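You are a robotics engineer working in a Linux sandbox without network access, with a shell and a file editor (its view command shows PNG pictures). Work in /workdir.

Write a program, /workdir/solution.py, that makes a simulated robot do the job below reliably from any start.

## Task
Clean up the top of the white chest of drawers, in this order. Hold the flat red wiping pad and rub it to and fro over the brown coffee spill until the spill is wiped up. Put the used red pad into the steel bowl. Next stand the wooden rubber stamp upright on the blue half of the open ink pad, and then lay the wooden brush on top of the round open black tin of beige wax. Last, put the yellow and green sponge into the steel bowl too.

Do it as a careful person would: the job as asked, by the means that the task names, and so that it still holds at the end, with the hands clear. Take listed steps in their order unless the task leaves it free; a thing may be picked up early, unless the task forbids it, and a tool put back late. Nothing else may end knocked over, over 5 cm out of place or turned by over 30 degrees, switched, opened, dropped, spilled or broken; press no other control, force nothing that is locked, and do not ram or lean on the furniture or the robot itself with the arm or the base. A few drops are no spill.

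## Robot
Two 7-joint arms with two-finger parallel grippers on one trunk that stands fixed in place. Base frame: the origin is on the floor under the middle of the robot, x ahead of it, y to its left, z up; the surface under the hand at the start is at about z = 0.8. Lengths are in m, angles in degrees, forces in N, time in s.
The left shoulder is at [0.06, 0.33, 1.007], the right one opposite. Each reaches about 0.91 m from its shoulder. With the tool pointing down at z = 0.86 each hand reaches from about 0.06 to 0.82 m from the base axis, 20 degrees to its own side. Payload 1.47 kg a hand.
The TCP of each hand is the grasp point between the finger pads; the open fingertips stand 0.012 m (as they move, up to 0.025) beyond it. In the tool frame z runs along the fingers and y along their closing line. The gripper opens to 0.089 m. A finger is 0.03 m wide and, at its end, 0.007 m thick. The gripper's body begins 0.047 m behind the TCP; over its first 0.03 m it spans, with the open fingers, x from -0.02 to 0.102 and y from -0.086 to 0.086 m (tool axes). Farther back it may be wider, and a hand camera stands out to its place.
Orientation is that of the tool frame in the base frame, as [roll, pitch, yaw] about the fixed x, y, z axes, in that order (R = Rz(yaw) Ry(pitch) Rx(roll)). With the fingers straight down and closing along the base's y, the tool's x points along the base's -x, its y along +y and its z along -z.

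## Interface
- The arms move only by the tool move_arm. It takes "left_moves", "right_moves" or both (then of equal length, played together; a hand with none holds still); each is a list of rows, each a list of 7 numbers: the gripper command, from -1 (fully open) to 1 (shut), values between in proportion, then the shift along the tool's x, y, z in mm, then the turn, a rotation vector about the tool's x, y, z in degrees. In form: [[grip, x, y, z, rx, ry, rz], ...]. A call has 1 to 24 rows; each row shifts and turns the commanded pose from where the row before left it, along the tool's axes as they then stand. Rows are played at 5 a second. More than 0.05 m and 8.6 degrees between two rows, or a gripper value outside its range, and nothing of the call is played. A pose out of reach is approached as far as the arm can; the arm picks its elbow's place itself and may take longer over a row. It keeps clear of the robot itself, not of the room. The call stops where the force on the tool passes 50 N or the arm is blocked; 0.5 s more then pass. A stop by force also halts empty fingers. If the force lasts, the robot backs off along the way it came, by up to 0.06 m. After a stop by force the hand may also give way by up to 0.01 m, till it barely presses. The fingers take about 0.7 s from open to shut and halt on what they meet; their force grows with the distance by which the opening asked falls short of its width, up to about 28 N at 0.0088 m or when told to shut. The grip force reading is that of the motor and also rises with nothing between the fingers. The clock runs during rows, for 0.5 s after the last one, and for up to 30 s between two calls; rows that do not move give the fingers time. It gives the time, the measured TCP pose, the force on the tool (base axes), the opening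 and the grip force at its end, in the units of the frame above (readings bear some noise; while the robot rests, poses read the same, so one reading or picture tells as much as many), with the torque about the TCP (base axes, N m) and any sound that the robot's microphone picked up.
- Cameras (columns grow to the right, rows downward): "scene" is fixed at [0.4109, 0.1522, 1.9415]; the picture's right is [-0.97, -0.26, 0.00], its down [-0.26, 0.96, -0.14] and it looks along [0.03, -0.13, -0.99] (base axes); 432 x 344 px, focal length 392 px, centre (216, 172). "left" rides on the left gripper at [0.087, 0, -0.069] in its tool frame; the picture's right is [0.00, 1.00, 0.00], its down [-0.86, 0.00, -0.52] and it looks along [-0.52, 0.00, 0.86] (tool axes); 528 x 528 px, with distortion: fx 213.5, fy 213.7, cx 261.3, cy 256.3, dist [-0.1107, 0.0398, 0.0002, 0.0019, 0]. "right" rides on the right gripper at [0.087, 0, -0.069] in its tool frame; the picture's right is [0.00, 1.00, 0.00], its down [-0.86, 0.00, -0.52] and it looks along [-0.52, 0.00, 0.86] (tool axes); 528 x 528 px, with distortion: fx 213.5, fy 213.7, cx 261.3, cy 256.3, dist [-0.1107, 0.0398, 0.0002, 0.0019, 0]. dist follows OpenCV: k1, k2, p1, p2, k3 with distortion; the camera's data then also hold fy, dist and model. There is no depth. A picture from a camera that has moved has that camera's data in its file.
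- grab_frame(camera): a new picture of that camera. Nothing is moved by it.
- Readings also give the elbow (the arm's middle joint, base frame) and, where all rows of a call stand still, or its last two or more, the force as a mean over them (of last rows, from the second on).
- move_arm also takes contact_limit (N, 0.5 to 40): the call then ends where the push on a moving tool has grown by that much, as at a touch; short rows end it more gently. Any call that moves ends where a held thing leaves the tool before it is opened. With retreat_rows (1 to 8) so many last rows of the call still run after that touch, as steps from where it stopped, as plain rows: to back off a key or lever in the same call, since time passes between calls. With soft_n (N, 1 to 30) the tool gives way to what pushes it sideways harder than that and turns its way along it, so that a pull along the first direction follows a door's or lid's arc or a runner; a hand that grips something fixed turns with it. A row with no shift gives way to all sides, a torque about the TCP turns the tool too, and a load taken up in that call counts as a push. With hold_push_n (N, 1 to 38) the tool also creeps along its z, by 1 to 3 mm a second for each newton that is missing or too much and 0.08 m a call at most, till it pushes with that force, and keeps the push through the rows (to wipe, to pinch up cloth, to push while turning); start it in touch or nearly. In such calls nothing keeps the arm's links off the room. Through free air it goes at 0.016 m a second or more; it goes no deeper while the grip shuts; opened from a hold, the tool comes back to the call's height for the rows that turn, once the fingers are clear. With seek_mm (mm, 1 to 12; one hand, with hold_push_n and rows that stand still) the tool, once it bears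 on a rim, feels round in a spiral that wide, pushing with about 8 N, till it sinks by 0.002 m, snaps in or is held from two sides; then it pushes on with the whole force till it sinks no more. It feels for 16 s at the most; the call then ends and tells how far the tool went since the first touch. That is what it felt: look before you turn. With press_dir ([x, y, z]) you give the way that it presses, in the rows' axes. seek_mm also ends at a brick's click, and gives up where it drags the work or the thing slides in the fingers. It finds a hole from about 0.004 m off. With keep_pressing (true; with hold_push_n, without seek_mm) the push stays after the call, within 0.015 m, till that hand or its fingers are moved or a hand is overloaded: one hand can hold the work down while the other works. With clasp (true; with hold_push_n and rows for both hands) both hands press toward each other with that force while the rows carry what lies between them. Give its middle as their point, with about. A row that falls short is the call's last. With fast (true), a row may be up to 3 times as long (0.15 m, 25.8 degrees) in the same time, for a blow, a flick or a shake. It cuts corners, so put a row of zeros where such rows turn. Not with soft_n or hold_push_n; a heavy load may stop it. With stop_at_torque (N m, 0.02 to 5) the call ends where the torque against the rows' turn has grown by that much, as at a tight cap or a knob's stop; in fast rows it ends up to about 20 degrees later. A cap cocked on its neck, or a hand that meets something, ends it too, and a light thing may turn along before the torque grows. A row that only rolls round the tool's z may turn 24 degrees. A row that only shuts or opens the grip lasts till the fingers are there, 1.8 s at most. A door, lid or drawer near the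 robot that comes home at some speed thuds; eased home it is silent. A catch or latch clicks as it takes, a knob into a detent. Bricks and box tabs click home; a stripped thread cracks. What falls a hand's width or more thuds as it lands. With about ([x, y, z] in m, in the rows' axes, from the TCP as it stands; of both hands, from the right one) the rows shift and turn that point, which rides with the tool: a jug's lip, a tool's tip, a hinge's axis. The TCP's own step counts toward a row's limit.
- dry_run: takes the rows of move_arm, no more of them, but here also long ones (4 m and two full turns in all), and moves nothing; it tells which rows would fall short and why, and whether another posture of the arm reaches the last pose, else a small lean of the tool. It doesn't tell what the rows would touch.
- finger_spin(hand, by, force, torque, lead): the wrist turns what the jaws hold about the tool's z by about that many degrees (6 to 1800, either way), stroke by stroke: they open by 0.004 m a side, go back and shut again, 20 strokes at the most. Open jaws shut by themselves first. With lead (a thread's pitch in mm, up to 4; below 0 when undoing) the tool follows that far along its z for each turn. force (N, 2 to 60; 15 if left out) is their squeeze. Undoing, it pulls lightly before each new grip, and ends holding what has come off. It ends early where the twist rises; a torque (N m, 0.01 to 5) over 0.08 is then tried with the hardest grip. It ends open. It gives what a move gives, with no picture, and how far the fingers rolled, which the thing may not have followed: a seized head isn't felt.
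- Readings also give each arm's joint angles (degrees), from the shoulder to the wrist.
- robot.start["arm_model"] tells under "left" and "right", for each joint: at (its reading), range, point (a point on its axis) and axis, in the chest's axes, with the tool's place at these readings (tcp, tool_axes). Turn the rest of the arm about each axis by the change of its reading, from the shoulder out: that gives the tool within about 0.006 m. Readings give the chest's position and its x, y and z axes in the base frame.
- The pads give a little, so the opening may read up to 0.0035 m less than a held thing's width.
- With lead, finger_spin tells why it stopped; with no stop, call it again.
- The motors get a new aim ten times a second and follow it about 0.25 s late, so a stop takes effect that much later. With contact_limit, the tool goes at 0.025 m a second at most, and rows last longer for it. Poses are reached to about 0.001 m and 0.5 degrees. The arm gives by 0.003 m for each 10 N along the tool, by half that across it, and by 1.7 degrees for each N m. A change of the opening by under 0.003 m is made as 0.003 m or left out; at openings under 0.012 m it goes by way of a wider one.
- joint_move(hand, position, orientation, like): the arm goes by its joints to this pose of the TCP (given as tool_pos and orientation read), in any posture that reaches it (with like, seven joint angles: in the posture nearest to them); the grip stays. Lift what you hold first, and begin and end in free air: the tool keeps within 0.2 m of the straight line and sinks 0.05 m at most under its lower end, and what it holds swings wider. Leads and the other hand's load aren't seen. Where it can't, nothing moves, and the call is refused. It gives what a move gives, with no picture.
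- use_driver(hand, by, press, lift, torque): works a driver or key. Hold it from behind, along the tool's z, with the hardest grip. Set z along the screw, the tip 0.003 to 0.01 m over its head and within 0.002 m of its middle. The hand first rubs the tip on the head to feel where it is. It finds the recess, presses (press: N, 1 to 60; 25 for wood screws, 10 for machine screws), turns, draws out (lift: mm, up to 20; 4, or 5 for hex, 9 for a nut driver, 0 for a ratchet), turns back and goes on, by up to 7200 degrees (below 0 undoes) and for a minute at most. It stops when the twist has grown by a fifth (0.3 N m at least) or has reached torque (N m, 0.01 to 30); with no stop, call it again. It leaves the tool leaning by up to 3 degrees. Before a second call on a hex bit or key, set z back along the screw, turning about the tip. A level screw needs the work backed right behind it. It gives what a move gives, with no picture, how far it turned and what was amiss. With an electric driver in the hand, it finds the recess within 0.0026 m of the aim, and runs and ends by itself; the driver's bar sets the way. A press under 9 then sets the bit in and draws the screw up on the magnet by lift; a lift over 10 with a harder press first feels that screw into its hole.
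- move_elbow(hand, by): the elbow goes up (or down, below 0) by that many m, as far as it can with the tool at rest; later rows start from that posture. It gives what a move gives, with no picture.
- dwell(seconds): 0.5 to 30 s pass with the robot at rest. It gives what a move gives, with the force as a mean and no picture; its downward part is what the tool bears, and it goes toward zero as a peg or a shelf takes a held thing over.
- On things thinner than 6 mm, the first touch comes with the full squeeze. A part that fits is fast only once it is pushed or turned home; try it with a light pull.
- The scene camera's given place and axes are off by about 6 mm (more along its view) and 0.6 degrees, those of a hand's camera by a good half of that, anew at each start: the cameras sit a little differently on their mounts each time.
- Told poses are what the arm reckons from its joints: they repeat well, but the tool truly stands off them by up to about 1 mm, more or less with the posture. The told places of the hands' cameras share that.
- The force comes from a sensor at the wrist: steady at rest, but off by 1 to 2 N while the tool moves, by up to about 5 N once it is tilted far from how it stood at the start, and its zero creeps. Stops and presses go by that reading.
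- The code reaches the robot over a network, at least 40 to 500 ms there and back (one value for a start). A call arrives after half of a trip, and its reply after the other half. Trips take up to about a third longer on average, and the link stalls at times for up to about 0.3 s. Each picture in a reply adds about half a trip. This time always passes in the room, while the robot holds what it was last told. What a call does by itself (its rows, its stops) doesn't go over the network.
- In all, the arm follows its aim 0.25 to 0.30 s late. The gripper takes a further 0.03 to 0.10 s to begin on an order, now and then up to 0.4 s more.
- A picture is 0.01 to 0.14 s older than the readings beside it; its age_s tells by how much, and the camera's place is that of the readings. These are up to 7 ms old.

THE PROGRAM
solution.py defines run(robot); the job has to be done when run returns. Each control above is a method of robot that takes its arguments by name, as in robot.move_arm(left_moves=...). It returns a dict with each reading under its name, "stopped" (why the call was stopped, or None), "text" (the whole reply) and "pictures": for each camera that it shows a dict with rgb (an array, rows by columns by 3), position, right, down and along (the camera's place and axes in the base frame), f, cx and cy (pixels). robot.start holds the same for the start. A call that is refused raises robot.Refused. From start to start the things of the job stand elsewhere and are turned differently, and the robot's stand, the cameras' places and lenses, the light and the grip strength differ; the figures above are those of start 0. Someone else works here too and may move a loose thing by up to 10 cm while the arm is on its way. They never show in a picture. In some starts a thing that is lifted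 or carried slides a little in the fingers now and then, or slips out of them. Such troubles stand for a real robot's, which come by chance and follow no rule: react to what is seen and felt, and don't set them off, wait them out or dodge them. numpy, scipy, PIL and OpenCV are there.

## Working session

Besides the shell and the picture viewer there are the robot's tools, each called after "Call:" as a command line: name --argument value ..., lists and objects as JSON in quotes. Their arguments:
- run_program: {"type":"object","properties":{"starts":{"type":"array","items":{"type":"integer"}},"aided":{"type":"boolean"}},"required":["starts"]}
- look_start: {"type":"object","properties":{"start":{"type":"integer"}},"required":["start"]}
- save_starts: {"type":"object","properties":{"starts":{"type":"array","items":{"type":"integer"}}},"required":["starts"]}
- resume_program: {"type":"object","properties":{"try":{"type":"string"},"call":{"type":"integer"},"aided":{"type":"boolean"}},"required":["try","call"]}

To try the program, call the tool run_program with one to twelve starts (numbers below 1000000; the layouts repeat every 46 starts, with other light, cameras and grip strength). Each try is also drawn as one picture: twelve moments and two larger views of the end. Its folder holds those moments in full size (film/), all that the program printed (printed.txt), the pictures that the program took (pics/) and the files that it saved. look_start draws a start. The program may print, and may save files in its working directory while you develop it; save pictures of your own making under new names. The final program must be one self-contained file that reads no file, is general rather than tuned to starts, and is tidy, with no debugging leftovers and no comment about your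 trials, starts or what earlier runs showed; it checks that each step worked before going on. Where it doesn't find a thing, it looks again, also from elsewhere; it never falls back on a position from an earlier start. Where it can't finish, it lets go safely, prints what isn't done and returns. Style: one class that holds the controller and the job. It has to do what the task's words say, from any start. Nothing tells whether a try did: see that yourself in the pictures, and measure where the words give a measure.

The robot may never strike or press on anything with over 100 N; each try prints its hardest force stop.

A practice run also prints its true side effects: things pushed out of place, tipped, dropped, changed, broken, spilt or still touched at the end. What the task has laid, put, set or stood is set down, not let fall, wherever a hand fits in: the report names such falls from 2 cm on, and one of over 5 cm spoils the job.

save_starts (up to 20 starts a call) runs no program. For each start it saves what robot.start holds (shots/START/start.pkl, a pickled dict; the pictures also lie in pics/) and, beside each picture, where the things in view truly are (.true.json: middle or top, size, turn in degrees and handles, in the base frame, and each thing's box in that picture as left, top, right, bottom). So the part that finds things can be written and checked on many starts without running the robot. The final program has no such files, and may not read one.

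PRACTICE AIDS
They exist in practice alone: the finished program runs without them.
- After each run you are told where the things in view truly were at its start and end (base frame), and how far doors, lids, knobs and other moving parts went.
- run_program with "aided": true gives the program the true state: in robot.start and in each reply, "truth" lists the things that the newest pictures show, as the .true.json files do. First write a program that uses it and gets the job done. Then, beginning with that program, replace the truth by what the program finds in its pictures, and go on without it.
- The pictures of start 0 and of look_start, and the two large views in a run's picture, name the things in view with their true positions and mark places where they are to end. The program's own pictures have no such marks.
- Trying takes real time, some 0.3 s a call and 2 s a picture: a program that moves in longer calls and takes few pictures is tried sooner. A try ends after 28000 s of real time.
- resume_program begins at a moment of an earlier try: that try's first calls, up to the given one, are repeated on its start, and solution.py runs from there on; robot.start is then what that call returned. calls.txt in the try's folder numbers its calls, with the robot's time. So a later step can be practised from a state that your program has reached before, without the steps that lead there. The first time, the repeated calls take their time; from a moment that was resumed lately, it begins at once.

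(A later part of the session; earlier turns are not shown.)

```bash
cd /workdir && cat build.sh && cat dev/trace.py dev/fake.py dev/rep.py dev/common.py dev/v.py dev/w.py; cat solution.py | tail -80; ls runs dev
```

```text
#!/bin/sh
# usage: build.sh [extra files appended for practice]
cd /workdir && cat src/a_geom.py src/b_vision.py src/c_see.py src/d_move.py src/e_plan.py src/f_job.py "$@" > solution.py && python3 -m py_compile solution.py && wc -l solution.py


import time, traceback, sys, pickle
np.set_printoptions(precision=3, suppress=True, linewidth=200)
_NAMES={'bowl':'steel bowl','pad':'scouring pad','ink pad':'ink pad','tin':'open tin of shoe wax','sponge':'sponge','stamp':'rubber stamp','brush':'pale wax brush','bottle':'proofer spray','jug':'measuring jug','timer':'dial','card':'job card'}
class _Tap:
    def __init__(s, robot):
        s.r=robot; s.start=robot.start; s.Refused=robot.Refused; s.n=0; s.truth={}; s.f=open('log.txt','w'); s.note(robot.start); s.t=0; s.frames=[]
    def note(s, r):
        tr=r.get('truth') or []
        if isinstance(tr,dict): tr=tr.get('things',[])
        for t in tr: s.truth[t['name']]=t
        s.t=r.get('t',getattr(s,'t',0))
    def log(s,*a): print(f'[{s.n} {s.t:.0f}s]',*a,file=s.f,flush=True)
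    def __getattr__(s,name):
        def call(**kw):
            r=getattr(s.r,name)(**kw); s.n+=1; s.note(r)
            if name=='move_arm':
                h='left' if 'left_moves' in kw else 'right'; opts={k:v for k,v in kw.items() if 'moves' not in k}
                if opts or r['stopped'] or len(kw[h+'_moves'])==1:
                    s.log('   .',h,len(kw[h+'_moves']),{k:v for k,v in opts.items() if k!='press_dir'},np.array(r[h+'_tool_pos']),'F',np.array(r[h+'_ft_force']).round(1),'gap',r[h+'_finger_gap'],r[h+'_grasp_force'],(r['stopped'] or '')[-45:])
            if name=='joint_move': s.log('   . joint_move',kw['hand'],r['stopped'] or '')
            return r
        return call
class _Traced(Cleaner):
    def __init__(s,robot):
        s.tap=_Tap(robot); super().__init__(s.tap); s.shots=[]
    def view_of(s,p):
        s.shots.append((s.tap.n,{k:v for k,v in p.items() if k!='rgb'},{k:v for k,v in s.now.items() if k.startswith(('left','right'))},dict(s.held),dict(s.things),dict(s.tap.truth),(s.front,s.right)))
        return super().view_of(p)
    def update(s,views,wanted=(),names=LOOSE):
        t0=time.process_time(); shown=super().update(views,wanted,names); out=[]
        for n in names:
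            if n in shown:
                t=s.things[n]; tr=s.tap.truth.get(_NAMES[n]); txt=f'{n[:3]} q{t.quality:.2f}'
                k=[r is t.rest for r in RESTS.get(n,[t.rest])].index(True)
                if k: txt+=f' rest{k}'
                if tr:
                    e=norm(t.at[:2]-tr['centre'][:2])*1000; txt+=f' e{e:.0f}'+('!' if e>9 else '')
                    if n in('brush','stamp','ink pad','pad') and 'yaw' in tr:
                        txt+=f" a{wrap(t.yaw-tr['yaw']+(90 if n=='brush' else 0),360 if n=='ink pad' else 180):.0f}"
                else: txt+=f' ({t.at[0]:.3f},{t.at[1]:.3f},{t.yaw:.0f})'
                out.append(txt)
            elif n not in s.in_bowl and not any(l and l.name==n for l in s.held.values()): out.append(n[:3]+' -')
        s.tap.log('  see',len(views),' | '.join(out),f'cpu{time.process_time()-t0:.1f}')
        return shown
    def begin(s):
        super().begin(); s.tap.log('top',round(s.front,3),round(s.right,3),'spill',None if s.spill is None else (s.spill.sum()*4,GRID[s.spill].mean(0)))
    def pick(s,name,goal,plan):
        s.tap.log('PICK',name,plan.hand,plan.grasp,'->',plan.release); return super().pick(name,goal,plan)
    def lower(s,hand,release,b):
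        s.tap.log('LOWER',s.held[hand].name,release); return super().lower(hand,release,b)
    def shove(s,name,shifts):
        s.tap.log('SHOVE',name); r=super().shove(name,shifts); s.tap.log('  shoved',r); return r
    def stroke(s,h,d):
        r=super().stroke(h,d); s.tap.log('STROKE',r[0],r[1][:2],'covers',r[2].sum(),'of',d.sum()); return r
    def residue(s,h):
        r=super().residue(h); s.tap.log('  residue',r[0].sum(),'known',r[1][s.spill].mean().round(2)); return r
    def survey(s):
        s.tap.log('SURVEY'); super().survey(); s.tap.log('  done:',[n for n in TARGETS if s.done(n)])
    def seek(s,*n):
        if set(n)-s.shown: s.tap.log('SEEK',set(n)-s.shown)
        super().seek(*n)
    def sight(s,h,near,n):
        s.tap.log('SIGHT',n); super().sight(h,near,n)
    def recover(s):
        s.tap.log('TROUBLE',sys.exc_info()[1],[f.name for f in traceback.extract_tb(sys.exc_info()[2])][1:])
        try: super().recover()
        except Exception as e: s.tap.log('RECOVER FAILED',e); raise
def run(robot):
    c=_Traced(robot)
    try: c.work()
    finally:
        c.tap.log('END'); pickle.dump(c.shots,open('shots.pkl','wb'))
import sys,time,pickle,copy,os
os.environ['OMP_NUM_THREADS']='1'; os.environ['OPENBLAS_NUM_THREADS']='1'
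sys.path.insert(0,'/workdir/dev')
SRC=''.join(open('/workdir/src/'+f).read() for f in ('a_geom.py','b_vision.py','c_see.py','d_move.py','e_plan.py','f_job.py'))
open('/tmp/sol_%d.py'%os.getpid(),'w').write(SRC)
exec(compile(SRC,'/tmp/sol_%d.py'%os.getpid(),'exec'))
cv2.setNumThreads(1)
from common import load,save,tile,label
np.set_printoptions(precision=3,suppress=True,linewidth=200)
NAMES={'bowl':'steel bowl','pad':'scouring pad','ink pad':'ink pad','tin':'open tin of shoe wax','sponge':'sponge','stamp':'rubber stamp','brush':'pale wax brush','bottle':'proofer spray','jug':'measuring jug','timer':'kitchen timer'}
def offset(T):
    return np.array(T['job card']['centre'][:2])-[0.43,0.35] if 'job card' in T else np.array(T['proofer spray']['centre'][:2])-[0.43,-0.332]
def true_things(T):
    out={}; T=dict(T); o=offset(T)
    T['measuring jug']={'centre':list(o+[0.635,0.49])}; T['kitchen timer']={'centre':list(o+[0.71,0.35])}
    for n,tn in NAMES.items():
        t=T.get(tn) or (T.get('dial') if n=='timer' else None)
        if not t: continue
        yaw=t.get('yaw',0)
        if 'corners' in t:
            k=np.array(t['corners']); e=max([k[1]-k[0],k[2]-k[1]],key=lambda v:norm(v[:2])); yaw=float(bearing(e))
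        if n=='brush': yaw-=90
        rest=RESTS[n][0] if n in RESTS else resting(None,SHAPES[n])
        out[n]=posed(n,rest,*t['centre'][:2],yaw,0.0); out[n].shown=1
    return out
class Robot:
    class Refused(Exception): pass
    def __init__(s,d):
        s.start=d; s.now={k:v for k,v in d.items() if k!='pictures'}; s.arms={h:arm_model(d,h) for h in SIDES}; s.t=0; s.calls=0; s.heldgap={h:0 for h in SIDES}; s.log=[]
    def set(s,h,q):
        tcp,ax,_,_=forward(s.arms[h],q[None]); s.now[h+'_joint angles']=np.degrees(q); s.now[h+'_tool_pos']=tcp[0]; s.now[h+'_orientation']=Rotation.from_matrix(ax[0]).as_euler('xyz',degrees=True)
    def move_arm(s,left_moves=None,right_moves=None,**kw):
        h='left' if left_moves else 'right'; rows=np.array(left_moves or right_moves)
        assert len(rows)<=24 and norm(rows[:,1:4]).max()<=50 and norm(rows[:,4:]).max()<=8.6 and np.abs(rows[:,0]).max()<=1,rows
        p=np.array(s.now[h+'_tool_pos']); R=Rotation.from_euler('xyz',s.now[h+'_orientation'],degrees=True).as_matrix(); q=np.radians(s.now[h+'_joint angles'])
        for r in rows:
            p=p+R@r[1:4]/1000; R=R@Rotation.from_rotvec(r[4:],degrees=True).as_matrix()
            q=inverse(s.arms[h],q[None],np.r_[p,angles_of(R)][None],4)[0][0]
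        s.set(h,q); s.now[h+'_finger_gap']=max(OPEN*(1-rows[-1,0])/2,s.heldgap[h]); s.now[h+'_grasp_force']=20; s.now['stopped']=None
        s.t+=0.2*len(rows)+0.8; s.calls+=1
        return dict(s.now)
    def joint_move(s,hand,position,orientation,like):
        s.set(hand,np.radians(like)); s.t+=3; s.calls+=1; return dict(s.now)
class Fake(Cleaner):
    def __init__(s,d,T,verbose=False):
        super().__init__(Robot(d)); s.world=true_things(T); s.T=T; s.notes=[]; s.verbose=verbose
    def note(s,t):
        s.notes.append(t)
        if s.verbose: print(t)
    def look(s,*c): return []
    def update(s,views,wanted=(),names=LOOSE):
        shown={n for n in names if n in s.world}
        for n in shown: s.things[n]=copy.copy(s.world[n])
        return shown
    def begin(s):
        views=[s.view_of(s.now['pictures'][h]) for h in SIDES]
        for h in SIDES: s.swing(h,mirrored(PARK,h))
        off=offset(s.T); s.front,s.right=0.34+off[0],-0.40+off[1]
        s.top=s.inset(GRID)>0; s.update([],names=LOOSE+OTHERS)
        cells=norm((GRID-off-[0.51,0.05])/[0.037,0.037])<1; s.truespill=cells
        Cleaner.note_spill(s,views)
        if s.spill is None: s.spill=s.dirty=cells; s.note('NOSPILL')
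    def note_spill(s,v): pass
    def residue(s,h): return np.zeros_like(s.spill),np.zeros_like(s.spill)
    def shed(s,h,p): pass
    def holds(s,h,n):
        s.robot.heldgap[h]=s.now[h+'_finger_gap']={'pad':0.007,'stamp':0.031,'brush':0.036,'sponge':0.042}[n]; return True
    def feel(s,h,goal,force=2.5,near=0.01):
        touch=bool(s.held[h]) or s.gap(h)<0.002 or force==3
        s.play(h,s.rows(h,[lifted(goal,0.007) if touch else goal],0.005)); return touch
    def pick(s,name,goal,plan):
        s.note(f'{name} {plan.hand[0]} g{plan.grasp[3:].round()} r{plan.release[3:].round()}'.replace('. ',' ').replace('.]',']').replace('  ',' '))
        h=super().pick(name,goal,plan); del s.world[name]; return h
    def let_go(s,h):
        l=s.held[h]; p=s.pose(h); R=frames(p[3:]); at=p[:3]+R@l.at; s.robot.heldgap[h]=0
        if norm((at-s.world['bowl'].at)[:2])<0.06: s.in_bowl.add(l.name)
        else:
            t=posed(l.name,RESTS[l.name][0],*at[:2],float(bearing((R@l.axes)[:,0])),s.floor_under(l.name,at[:2])); t.shown=1; s.world[l.name]=t
        super().let_go(h)
    def shove(s,name,shifts):
        sh=super().shove(name,shifts); s.world[name].at=s.world[name].at+sh; s.note(f'SHOVE {name} {sh[:2]}'); return sh
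    def stroke(s,h,d):
        r=super().stroke(h,d); s.note(f'stroke {r[0][3]:.0f} {norm(r[0][:3]-r[1][:3]):.2f} {r[2].sum()/d.sum():.2f}'); return r
    def recover(s):
        import traceback
        s.note('TROUBLE '+str(sys.exc_info()[1])); 
        if s.verbose: traceback.print_exc()
        super().recover()
if __name__=='__main__':
    import io,contextlib
    starts=[int(a) for a in sys.argv[1:] if a!='v']
    for st in starts:
        d,T=load(st); c=Fake(d,T,'v' in sys.argv); t=time.time(); o=io.StringIO()
        if 'v' in sys.argv: c.work()
        else:
            with contextlib.redirect_stdout(o): c.work()
        print(st,f'cpu {time.time()-t:.0f} sim {c.robot.t:.0f} calls {c.robot.calls}',' | '.join(c.notes)[:700],o.getvalue().splitlines()[-1:],flush=True)
import sys,time,pickle,copy,os,glob
os.environ['OMP_NUM_THREADS']='1'; os.environ['OPENBLAS_NUM_THREADS']='1'
sys.path.insert(0,'/workdir/dev')
SRC=''.join(open('/workdir/src/'+f).read() for f in ('a_geom.py','b_vision.py','c_see.py','d_move.py','e_plan.py','f_job.py'))
exec(compile(SRC,'/workdir/dev/_all.py','exec')); open('/workdir/dev/_all.py','w').write(SRC)
cv2.setNumThreads(1)
from common import load,save,tile,label
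np.set_printoptions(precision=3,suppress=True,linewidth=200)
NAMES={'bowl':'steel bowl','pad':'scouring pad','ink pad':'ink pad','tin':'open tin of shoe wax','sponge':'sponge','stamp':'rubber stamp','brush':'pale wax brush','bottle':'proofer spray','jug':'measuring jug','timer':'dial','card':'job card'}
def relink(t):
    t=copy.copy(t)
    if t.name in RESTS:
        same=[r for r in RESTS[t.name] if np.allclose(r.tip,t.rest.tip) and r.colour==t.rest.colour]
        t.rest=same[0] if same else RESTS[t.name][0]
    return t
class Run:
    def __init__(s,run):
        s.dir=glob.glob('/workdir/runs/'+run+'*')[0] if not os.path.isdir('/workdir/runs/'+run) else '/workdir/runs/'+run
        s.shots=pickle.load(open(s.dir+'/shots.pkl','rb')); s.start=int(s.dir.split('start')[-1])
        s.c=Cleaner(Record(start=load(s.start%46)[0]))
        s.index={}; s.files=[f for f in sorted(glob.glob(s.dir+'/pics/*.png'),key=lambda f:int(os.path.basename(f).split('_')[0])) if '/000_' not in f]
        for k,sh in enumerate(s.shots): s.index[sh[0] if sh[0] else -k-1]=k
    def picture(s,n):
        sh=s.shots[s.index[n]]; p=dict(sh[1])
        f=s.files[[int(l.split()[0]) for l in open(s.dir+'/calls.txt') if 'grab_frame' in l].index(n)] if n>0 else s.dir+'/pics/000_%s.png'%('left','right')[-n-1]
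        p['rgb']=np.ascontiguousarray(cv2.imread(f)[:,:,::-1]); return p
    def at(s,*ns):
        c=s.c; V=[]
        for n in ns:
            sh=s.shots[s.index[n]]; c.now=sh[2]; c.held=dict(sh[3]); c.things={k:relink(v) for k,v in sh[4].items()}
            c.front,c.right=sh[6] if sh[6][0] else s.shots[-1][6]
            if sh[6][0]: c.top=c.inset(GRID)>0
            V.append(c.view_of(s.picture(n))); s.truth=sh[5]
        return V
def show(v): return ((v.rgb*170).clip(0,255)*np.where(v.seen,1,0.5)[...,None]+np.where(v.seen,0,1)[...,None]*[60,0,60]).astype(np.uint8)
def crop(v,thing,r=0.09,mask=None,parts=None,z=4):
    im=show(v); c=cast(v,thing.at+[0,0,0.02]).astype(int); k=int(r/CELL)
    w=(slice(max(c[0]-k,0),c[0]+k),slice(max(c[1]-k,0),c[1]+k))
    im=cv2.resize(im[w],None,fx=z,fy=z,interpolation=cv2.INTER_CUBIC)
    for m,col in ((mask,(0,255,0)),(outline(v,placed(thing,parts or thing.rest.parts)),(255,0,255))):
        if m is not None:
            cs,_=cv2.findContours(cv2.resize(m[w].astype(np.uint8),None,fx=z,fy=z,interpolation=cv2.INTER_NEAREST),cv2.RETR_LIST,cv2.CHAIN_APPROX_NONE); cv2.drawContours(im,cs,-1,col,1)
    return im[::-1,::-1]
def truly(T,n):
    t=T[NAMES[n]]; yaw=t.get('yaw',0)
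    if 'corners' in t:
        k=np.array(t['corners']); e=max([k[1]-k[0],k[2]-k[1]],key=lambda v:norm(v[:2])); yaw=float(bearing(e))
    if n=='brush': yaw-=90
    fl=t['foot_top_z'][0]-TOP if 'foot_top_z' in t else 0
    return posed(n,RESTS[n][0] if n in RESTS else resting(None,SHAPES[n]),*t['centre'][:2],yaw,fl)
import pickle, json, numpy as np, cv2
def load(s):
    d=pickle.load(open(f'/workdir/shots/{s}/start.pkl','rb'))
    T={}
    for c in ['scene','left','right']:
        for t in json.load(open(f'/workdir/shots/{s}/pics/000_{c}.true.json'))['things']:
            T.setdefault(t['name'],t)
    return d,T
def save(name,rgb):
    cv2.imwrite('/workdir/view/'+name,np.ascontiguousarray(rgb[:,:,::-1]))
def tile(ims,cols):
    h=max(i.shape[0] for i in ims); w=max(i.shape[1] for i in ims)
    rows=(len(ims)+cols-1)//cols
    out=np.zeros((rows*h,cols*w,3),np.uint8)
    for k,i in enumerate(ims):
        out[(k//cols)*h:(k//cols)*h+i.shape[0],(k%cols)*w:(k%cols)*w+i.shape[1]]=i
    return out
def label(im,t):
    im=np.ascontiguousarray(im); cv2.putText(im,str(t),(4,18),cv2.FONT_HERSHEY_SIMPLEX,0.6,(255,0,255),2); return im
def project(p,P):
    P=np.asarray(P,float); d=P-p['position']
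    x=d@p['right']; y=d@p['down']; z=d@p['along']
    zz=np.where(z>1e-3,z,np.nan)
    x=x/zz; y=y/zz
    if 'dist' in p:
        k1,k2,p1,p2,k3=p['dist']; r2=x*x+y*y
        g=1+k1*r2+k2*r2*r2+k3*r2**3
        x,y=x*g+2*p1*x*y+p2*(r2+2*x*x), y*g+p1*(r2+2*y*y)+2*p2*x*y
    return np.stack([p['cx']+p['f']*x,p['cy']+p.get('fy',p['f'])*y],-1)
def top(p,z=0.8,res=0.002,x0=0.15,x1=0.95,y0=-0.6,y1=0.7):
    xs=np.arange(x1,x0,-res); ys=np.arange(y1,y0,-res)
    X,Y=np.meshgrid(xs,ys,indexing='ij')
    uv=np.nan_to_num(project(p,np.stack([X,Y,np.full_like(X,z)],-1)),nan=-10).astype(np.float32)
    return cv2.remap(p['rgb'],uv[...,0],uv[...,1],cv2.INTER_CUBIC)
def loadpic(f):
    p=json.load(open(f[:-4]+'.json')); p={k:(np.array(v) if isinstance(v,list) else v) for k,v in p.items()}
    p['rgb']=np.ascontiguousarray(cv2.imread(f)[:,:,::-1]); return p
def grid(im,res,x1,y1,step=0.02):
    im=np.ascontiguousarray(im)
    for i in range(im.shape[0]):
        x=x1-i*res
        if abs(x/step-round(x/step))<res/step/2: im[i,::4]=(0,160,255); cv2.putText(im,'%.2f'%x,(0,i),0,0.3,(0,0,255))
    for j in range(im.shape[1]):
        y=y1-j*res
        if abs(y/step-round(y/step))<res/step/2: im[::4,j]=(0,160,255); cv2.putText(im,'%.2f'%y,(j-12,im.shape[0]-3),0,0.3,(0,0,255))
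    return im
"""usage: v.py RUN cols scale call_nos...  -> view/m.png of raw pictures by call number"""
import sys,glob,os
from common import *
run=glob.glob('/workdir/runs/'+sys.argv[1])[0]; cols=int(sys.argv[2]); sc=float(sys.argv[3])
files=[f for f in sorted(glob.glob(run+'/pics/*.png'),key=lambda f:int(os.path.basename(f).split('_')[0])) if '/000_' not in f]
calls=[int(l.split()[0]) for l in open(run+'/calls.txt') if 'grab_frame' in l]
ims=[]
for a in sys.argv[4:]:
    n=int(a)
    if n not in calls: print('no picture at',n); continue
    f=files[calls.index(n)]
    ims.append(label(cv2.resize(cv2.imread(f)[:,:,::-1],None,fx=sc,fy=sc,interpolation=cv2.INTER_AREA if sc<1 else cv2.INTER_CUBIC),f'{n} '+os.path.basename(f)[:-4].split('_')[1]))
save('m.png',tile(ims,cols))
"""usage: w.py n run... -> last n right-camera pictures of each run, cropped"""
import glob,os,sys
from common import *
ims=[]; n=int(sys.argv[1])
for run in sys.argv[2:]:
    fs=sorted(glob.glob(f'/workdir/runs/{run}/pics/*right.png'))[-n:]
    ims+=[label((255*(cv2.imread(f)[100:440,90:440,::-1]/255.)**0.7).astype(np.uint8),run[4:]+' '+os.path.basename(f)[:3]) for f in fs]
save('m.png',tile(ims,n))
def run(robot):
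    def go(rows,**k):
        r=robot.move_arm(right_moves=rows,**k); print(r['right_tool_pos'],r['right_ft_force'],r['right_finger_gap'],r['right_grasp_force'],r['stopped']); return r
    def pic(): robot.grab_frame(camera='right')
    pic()
    go([[1,0,6,0,0,0,0],[0.6,0,6,0,0,0,0],[0.2,0,6,-2,0,0,0]]); pic()
    go([[0.2,0,5,-2,0,0,0],[-0.4,0,4,-2,0,0,0],[-1,0,0,-2,0,0,0]]); pic()
    go([[-1,0,0,-10,0,0,0]]*2); pic()
    go([[1,0,0,0,0,0,0]]); pic()
dev:
_all.py
c1.py
c2.py
c3.py
c4.py
common.py
e1.py
e2.py
e3.py
e4.py
e5.py
e6.py
e7.py
e8.py
e9.py
fake.py
k2.py
kin.py
mont.py
p1.py
p2.py
p3.py
p4.py
q1.py
q2.py
rep.py
t1.py
t2.py
t3.py
t4.py
trace.py
v.py
w.py
xlib.py

runs:
004_start0
005_start0
006_start0
006_start1
007_start0
008_start0
009_start0
010_start0
011_start0
012_start46
012_start47
012_start48
012_start49
013_start0
013_start1
014_start10
014_start2
014_start3
014_start4
014_start5
014_start8
015_start4
016_start10
017_start10
```

```bash
cd /workdir && for s in 2 4 8 10; do echo == $s; grep -A14 "PICK sponge" runs/014_start$s/log.txt | cut -c1-170 | grep -v "see " | head -22; done
```

```text
== 2
[146 226s] PICK sponge right [ 0.504  0.312  0.832 52.    40.     0.   ] -> [ 0.689 -0.269  0.869 45.    10.    -0.   ]
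[152 240s]    . right 10 {'contact_limit': 2.5} [0.508 0.313 0.832] F [ 1.3  0.3 -0.3] gap 0.0888 0.0 
[153 242s]    . right 1 {} [0.508 0.313 0.836] F [ 0.6 -0.6  2.9] gap 0.0432 7.2 
[158 252s] SIGHT bowl
[162 258s] LOWER sponge [ 0.689 -0.271  0.865 45.    10.     0.   ]
[164 262s]    . right 11 {'contact_limit': 2.5} [ 0.69  -0.271  0.861] F [ 0.2 -0.3  1.8] gap 0.0432 6.9  the row's line, as far along as the tool got
[165 264s]    . right 1 {} [ 0.689 -0.271  0.86 ] F [0.7 0.3 0. ] gap 0.0805 0.0 
[166 265s] SURVEY
[168 271s]    . joint_move right 
[170 271s]   done: ['pad', 'stamp', 'brush', 'sponge']
[170 271s] END
== 4
[134 220s] PICK sponge right [  0.611   0.185   0.832 344.5    28.      0.   ] -> [ 0.67  -0.32   0.861 -0.    13.    -0.   ]
[140 233s]    . right 10 {'contact_limit': 2.5} [0.615 0.184 0.832] F [-0.1  0.1 -0.1] gap 0.0887 0.0 
[141 235s]    . right 1 {} [0.615 0.185 0.835] F [-0.8  0.   2.7] gap 0.0448 8.2 
[146 245s] SIGHT bowl
[150 250s] LOWER sponge [  0.666  -0.32    0.861 -15.     13.     -0.   ]
[152 255s]    . right 11 {'contact_limit': 2.5} [ 0.666 -0.321  0.852] F [-0.6  0.3  1.5] gap 0.0445 6.7  the row's line, as far along as the tool got
[153 256s]    . right 1 {} [ 0.667 -0.321  0.851] F [-0.4  0.   0. ] gap 0.0805 0.0 
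[154 258s] SURVEY
[156 262s]    . joint_move right 
[158 262s]   done: ['pad', 'stamp', 'brush', 'sponge']
[158 262s] END
== 8
[109 177s] PICK sponge left [  0.51    0.274   0.828 333.25    0.      0.   ] -> [  0.606  -0.274   0.87  -45.     30.      0.   ]
[114 186s]    . left 10 {'contact_limit': 2.5} [0.509 0.272 0.829] F [0.1 0.5 0.4] gap 0.0889 0.1 
[115 187s]    . left 1 {} [0.51  0.272 0.831] F [0.5 0.4 3.5] gap 0.0448 8.6 
[120 196s] SIGHT bowl
[124 203s] LOWER sponge [  0.604  -0.26    0.87  -45.     30.      0.   ]
[126 207s]    . left 11 {'contact_limit': 2.5} [ 0.607 -0.263  0.856] F [ 0.5 -0.1  1.3] gap 0.0444 7.7  the row's line, as far along as the tool got
[127 208s]    . left 1 {} [ 0.607 -0.263  0.855] F [0.5 0.6 0. ] gap 0.0805 0.1 
[128 210s] SURVEY
[131 214s]   done: ['pad', 'stamp', 'brush', 'sponge']
[131 214s] END
== 10
[236 368s] PICK sponge right [ 0.692  0.156  0.85  84.    40.     0.   ] -> [ 0.599 -0.354  0.869  0.    10.    -0.   ]
[241 378s]    . right 10 {'contact_limit': 2.5} [0.701 0.159 0.85 ] F [-1.   0.3  0. ] gap 0.0888 0.1 
[242 380s]    . right 1 {} [0.701 0.159 0.851] F [-1.1 -0.1  1.9] gap 0.0432 2.1 
[243 381s] TROUBLE the sponge slipped out of the fingers ['advance', 'bring', 'pick', 'pick', 'move', 'play']
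[244 382s]    . right 1 {} [0.696 0.147 0.884] F [-0.8  0.5 -0.6] gap 0.0581 0.0 
[245 383s] SURVEY
[248 387s]   done: ['pad', 'stamp']
[248 387s] SEEK {'sponge'}
```

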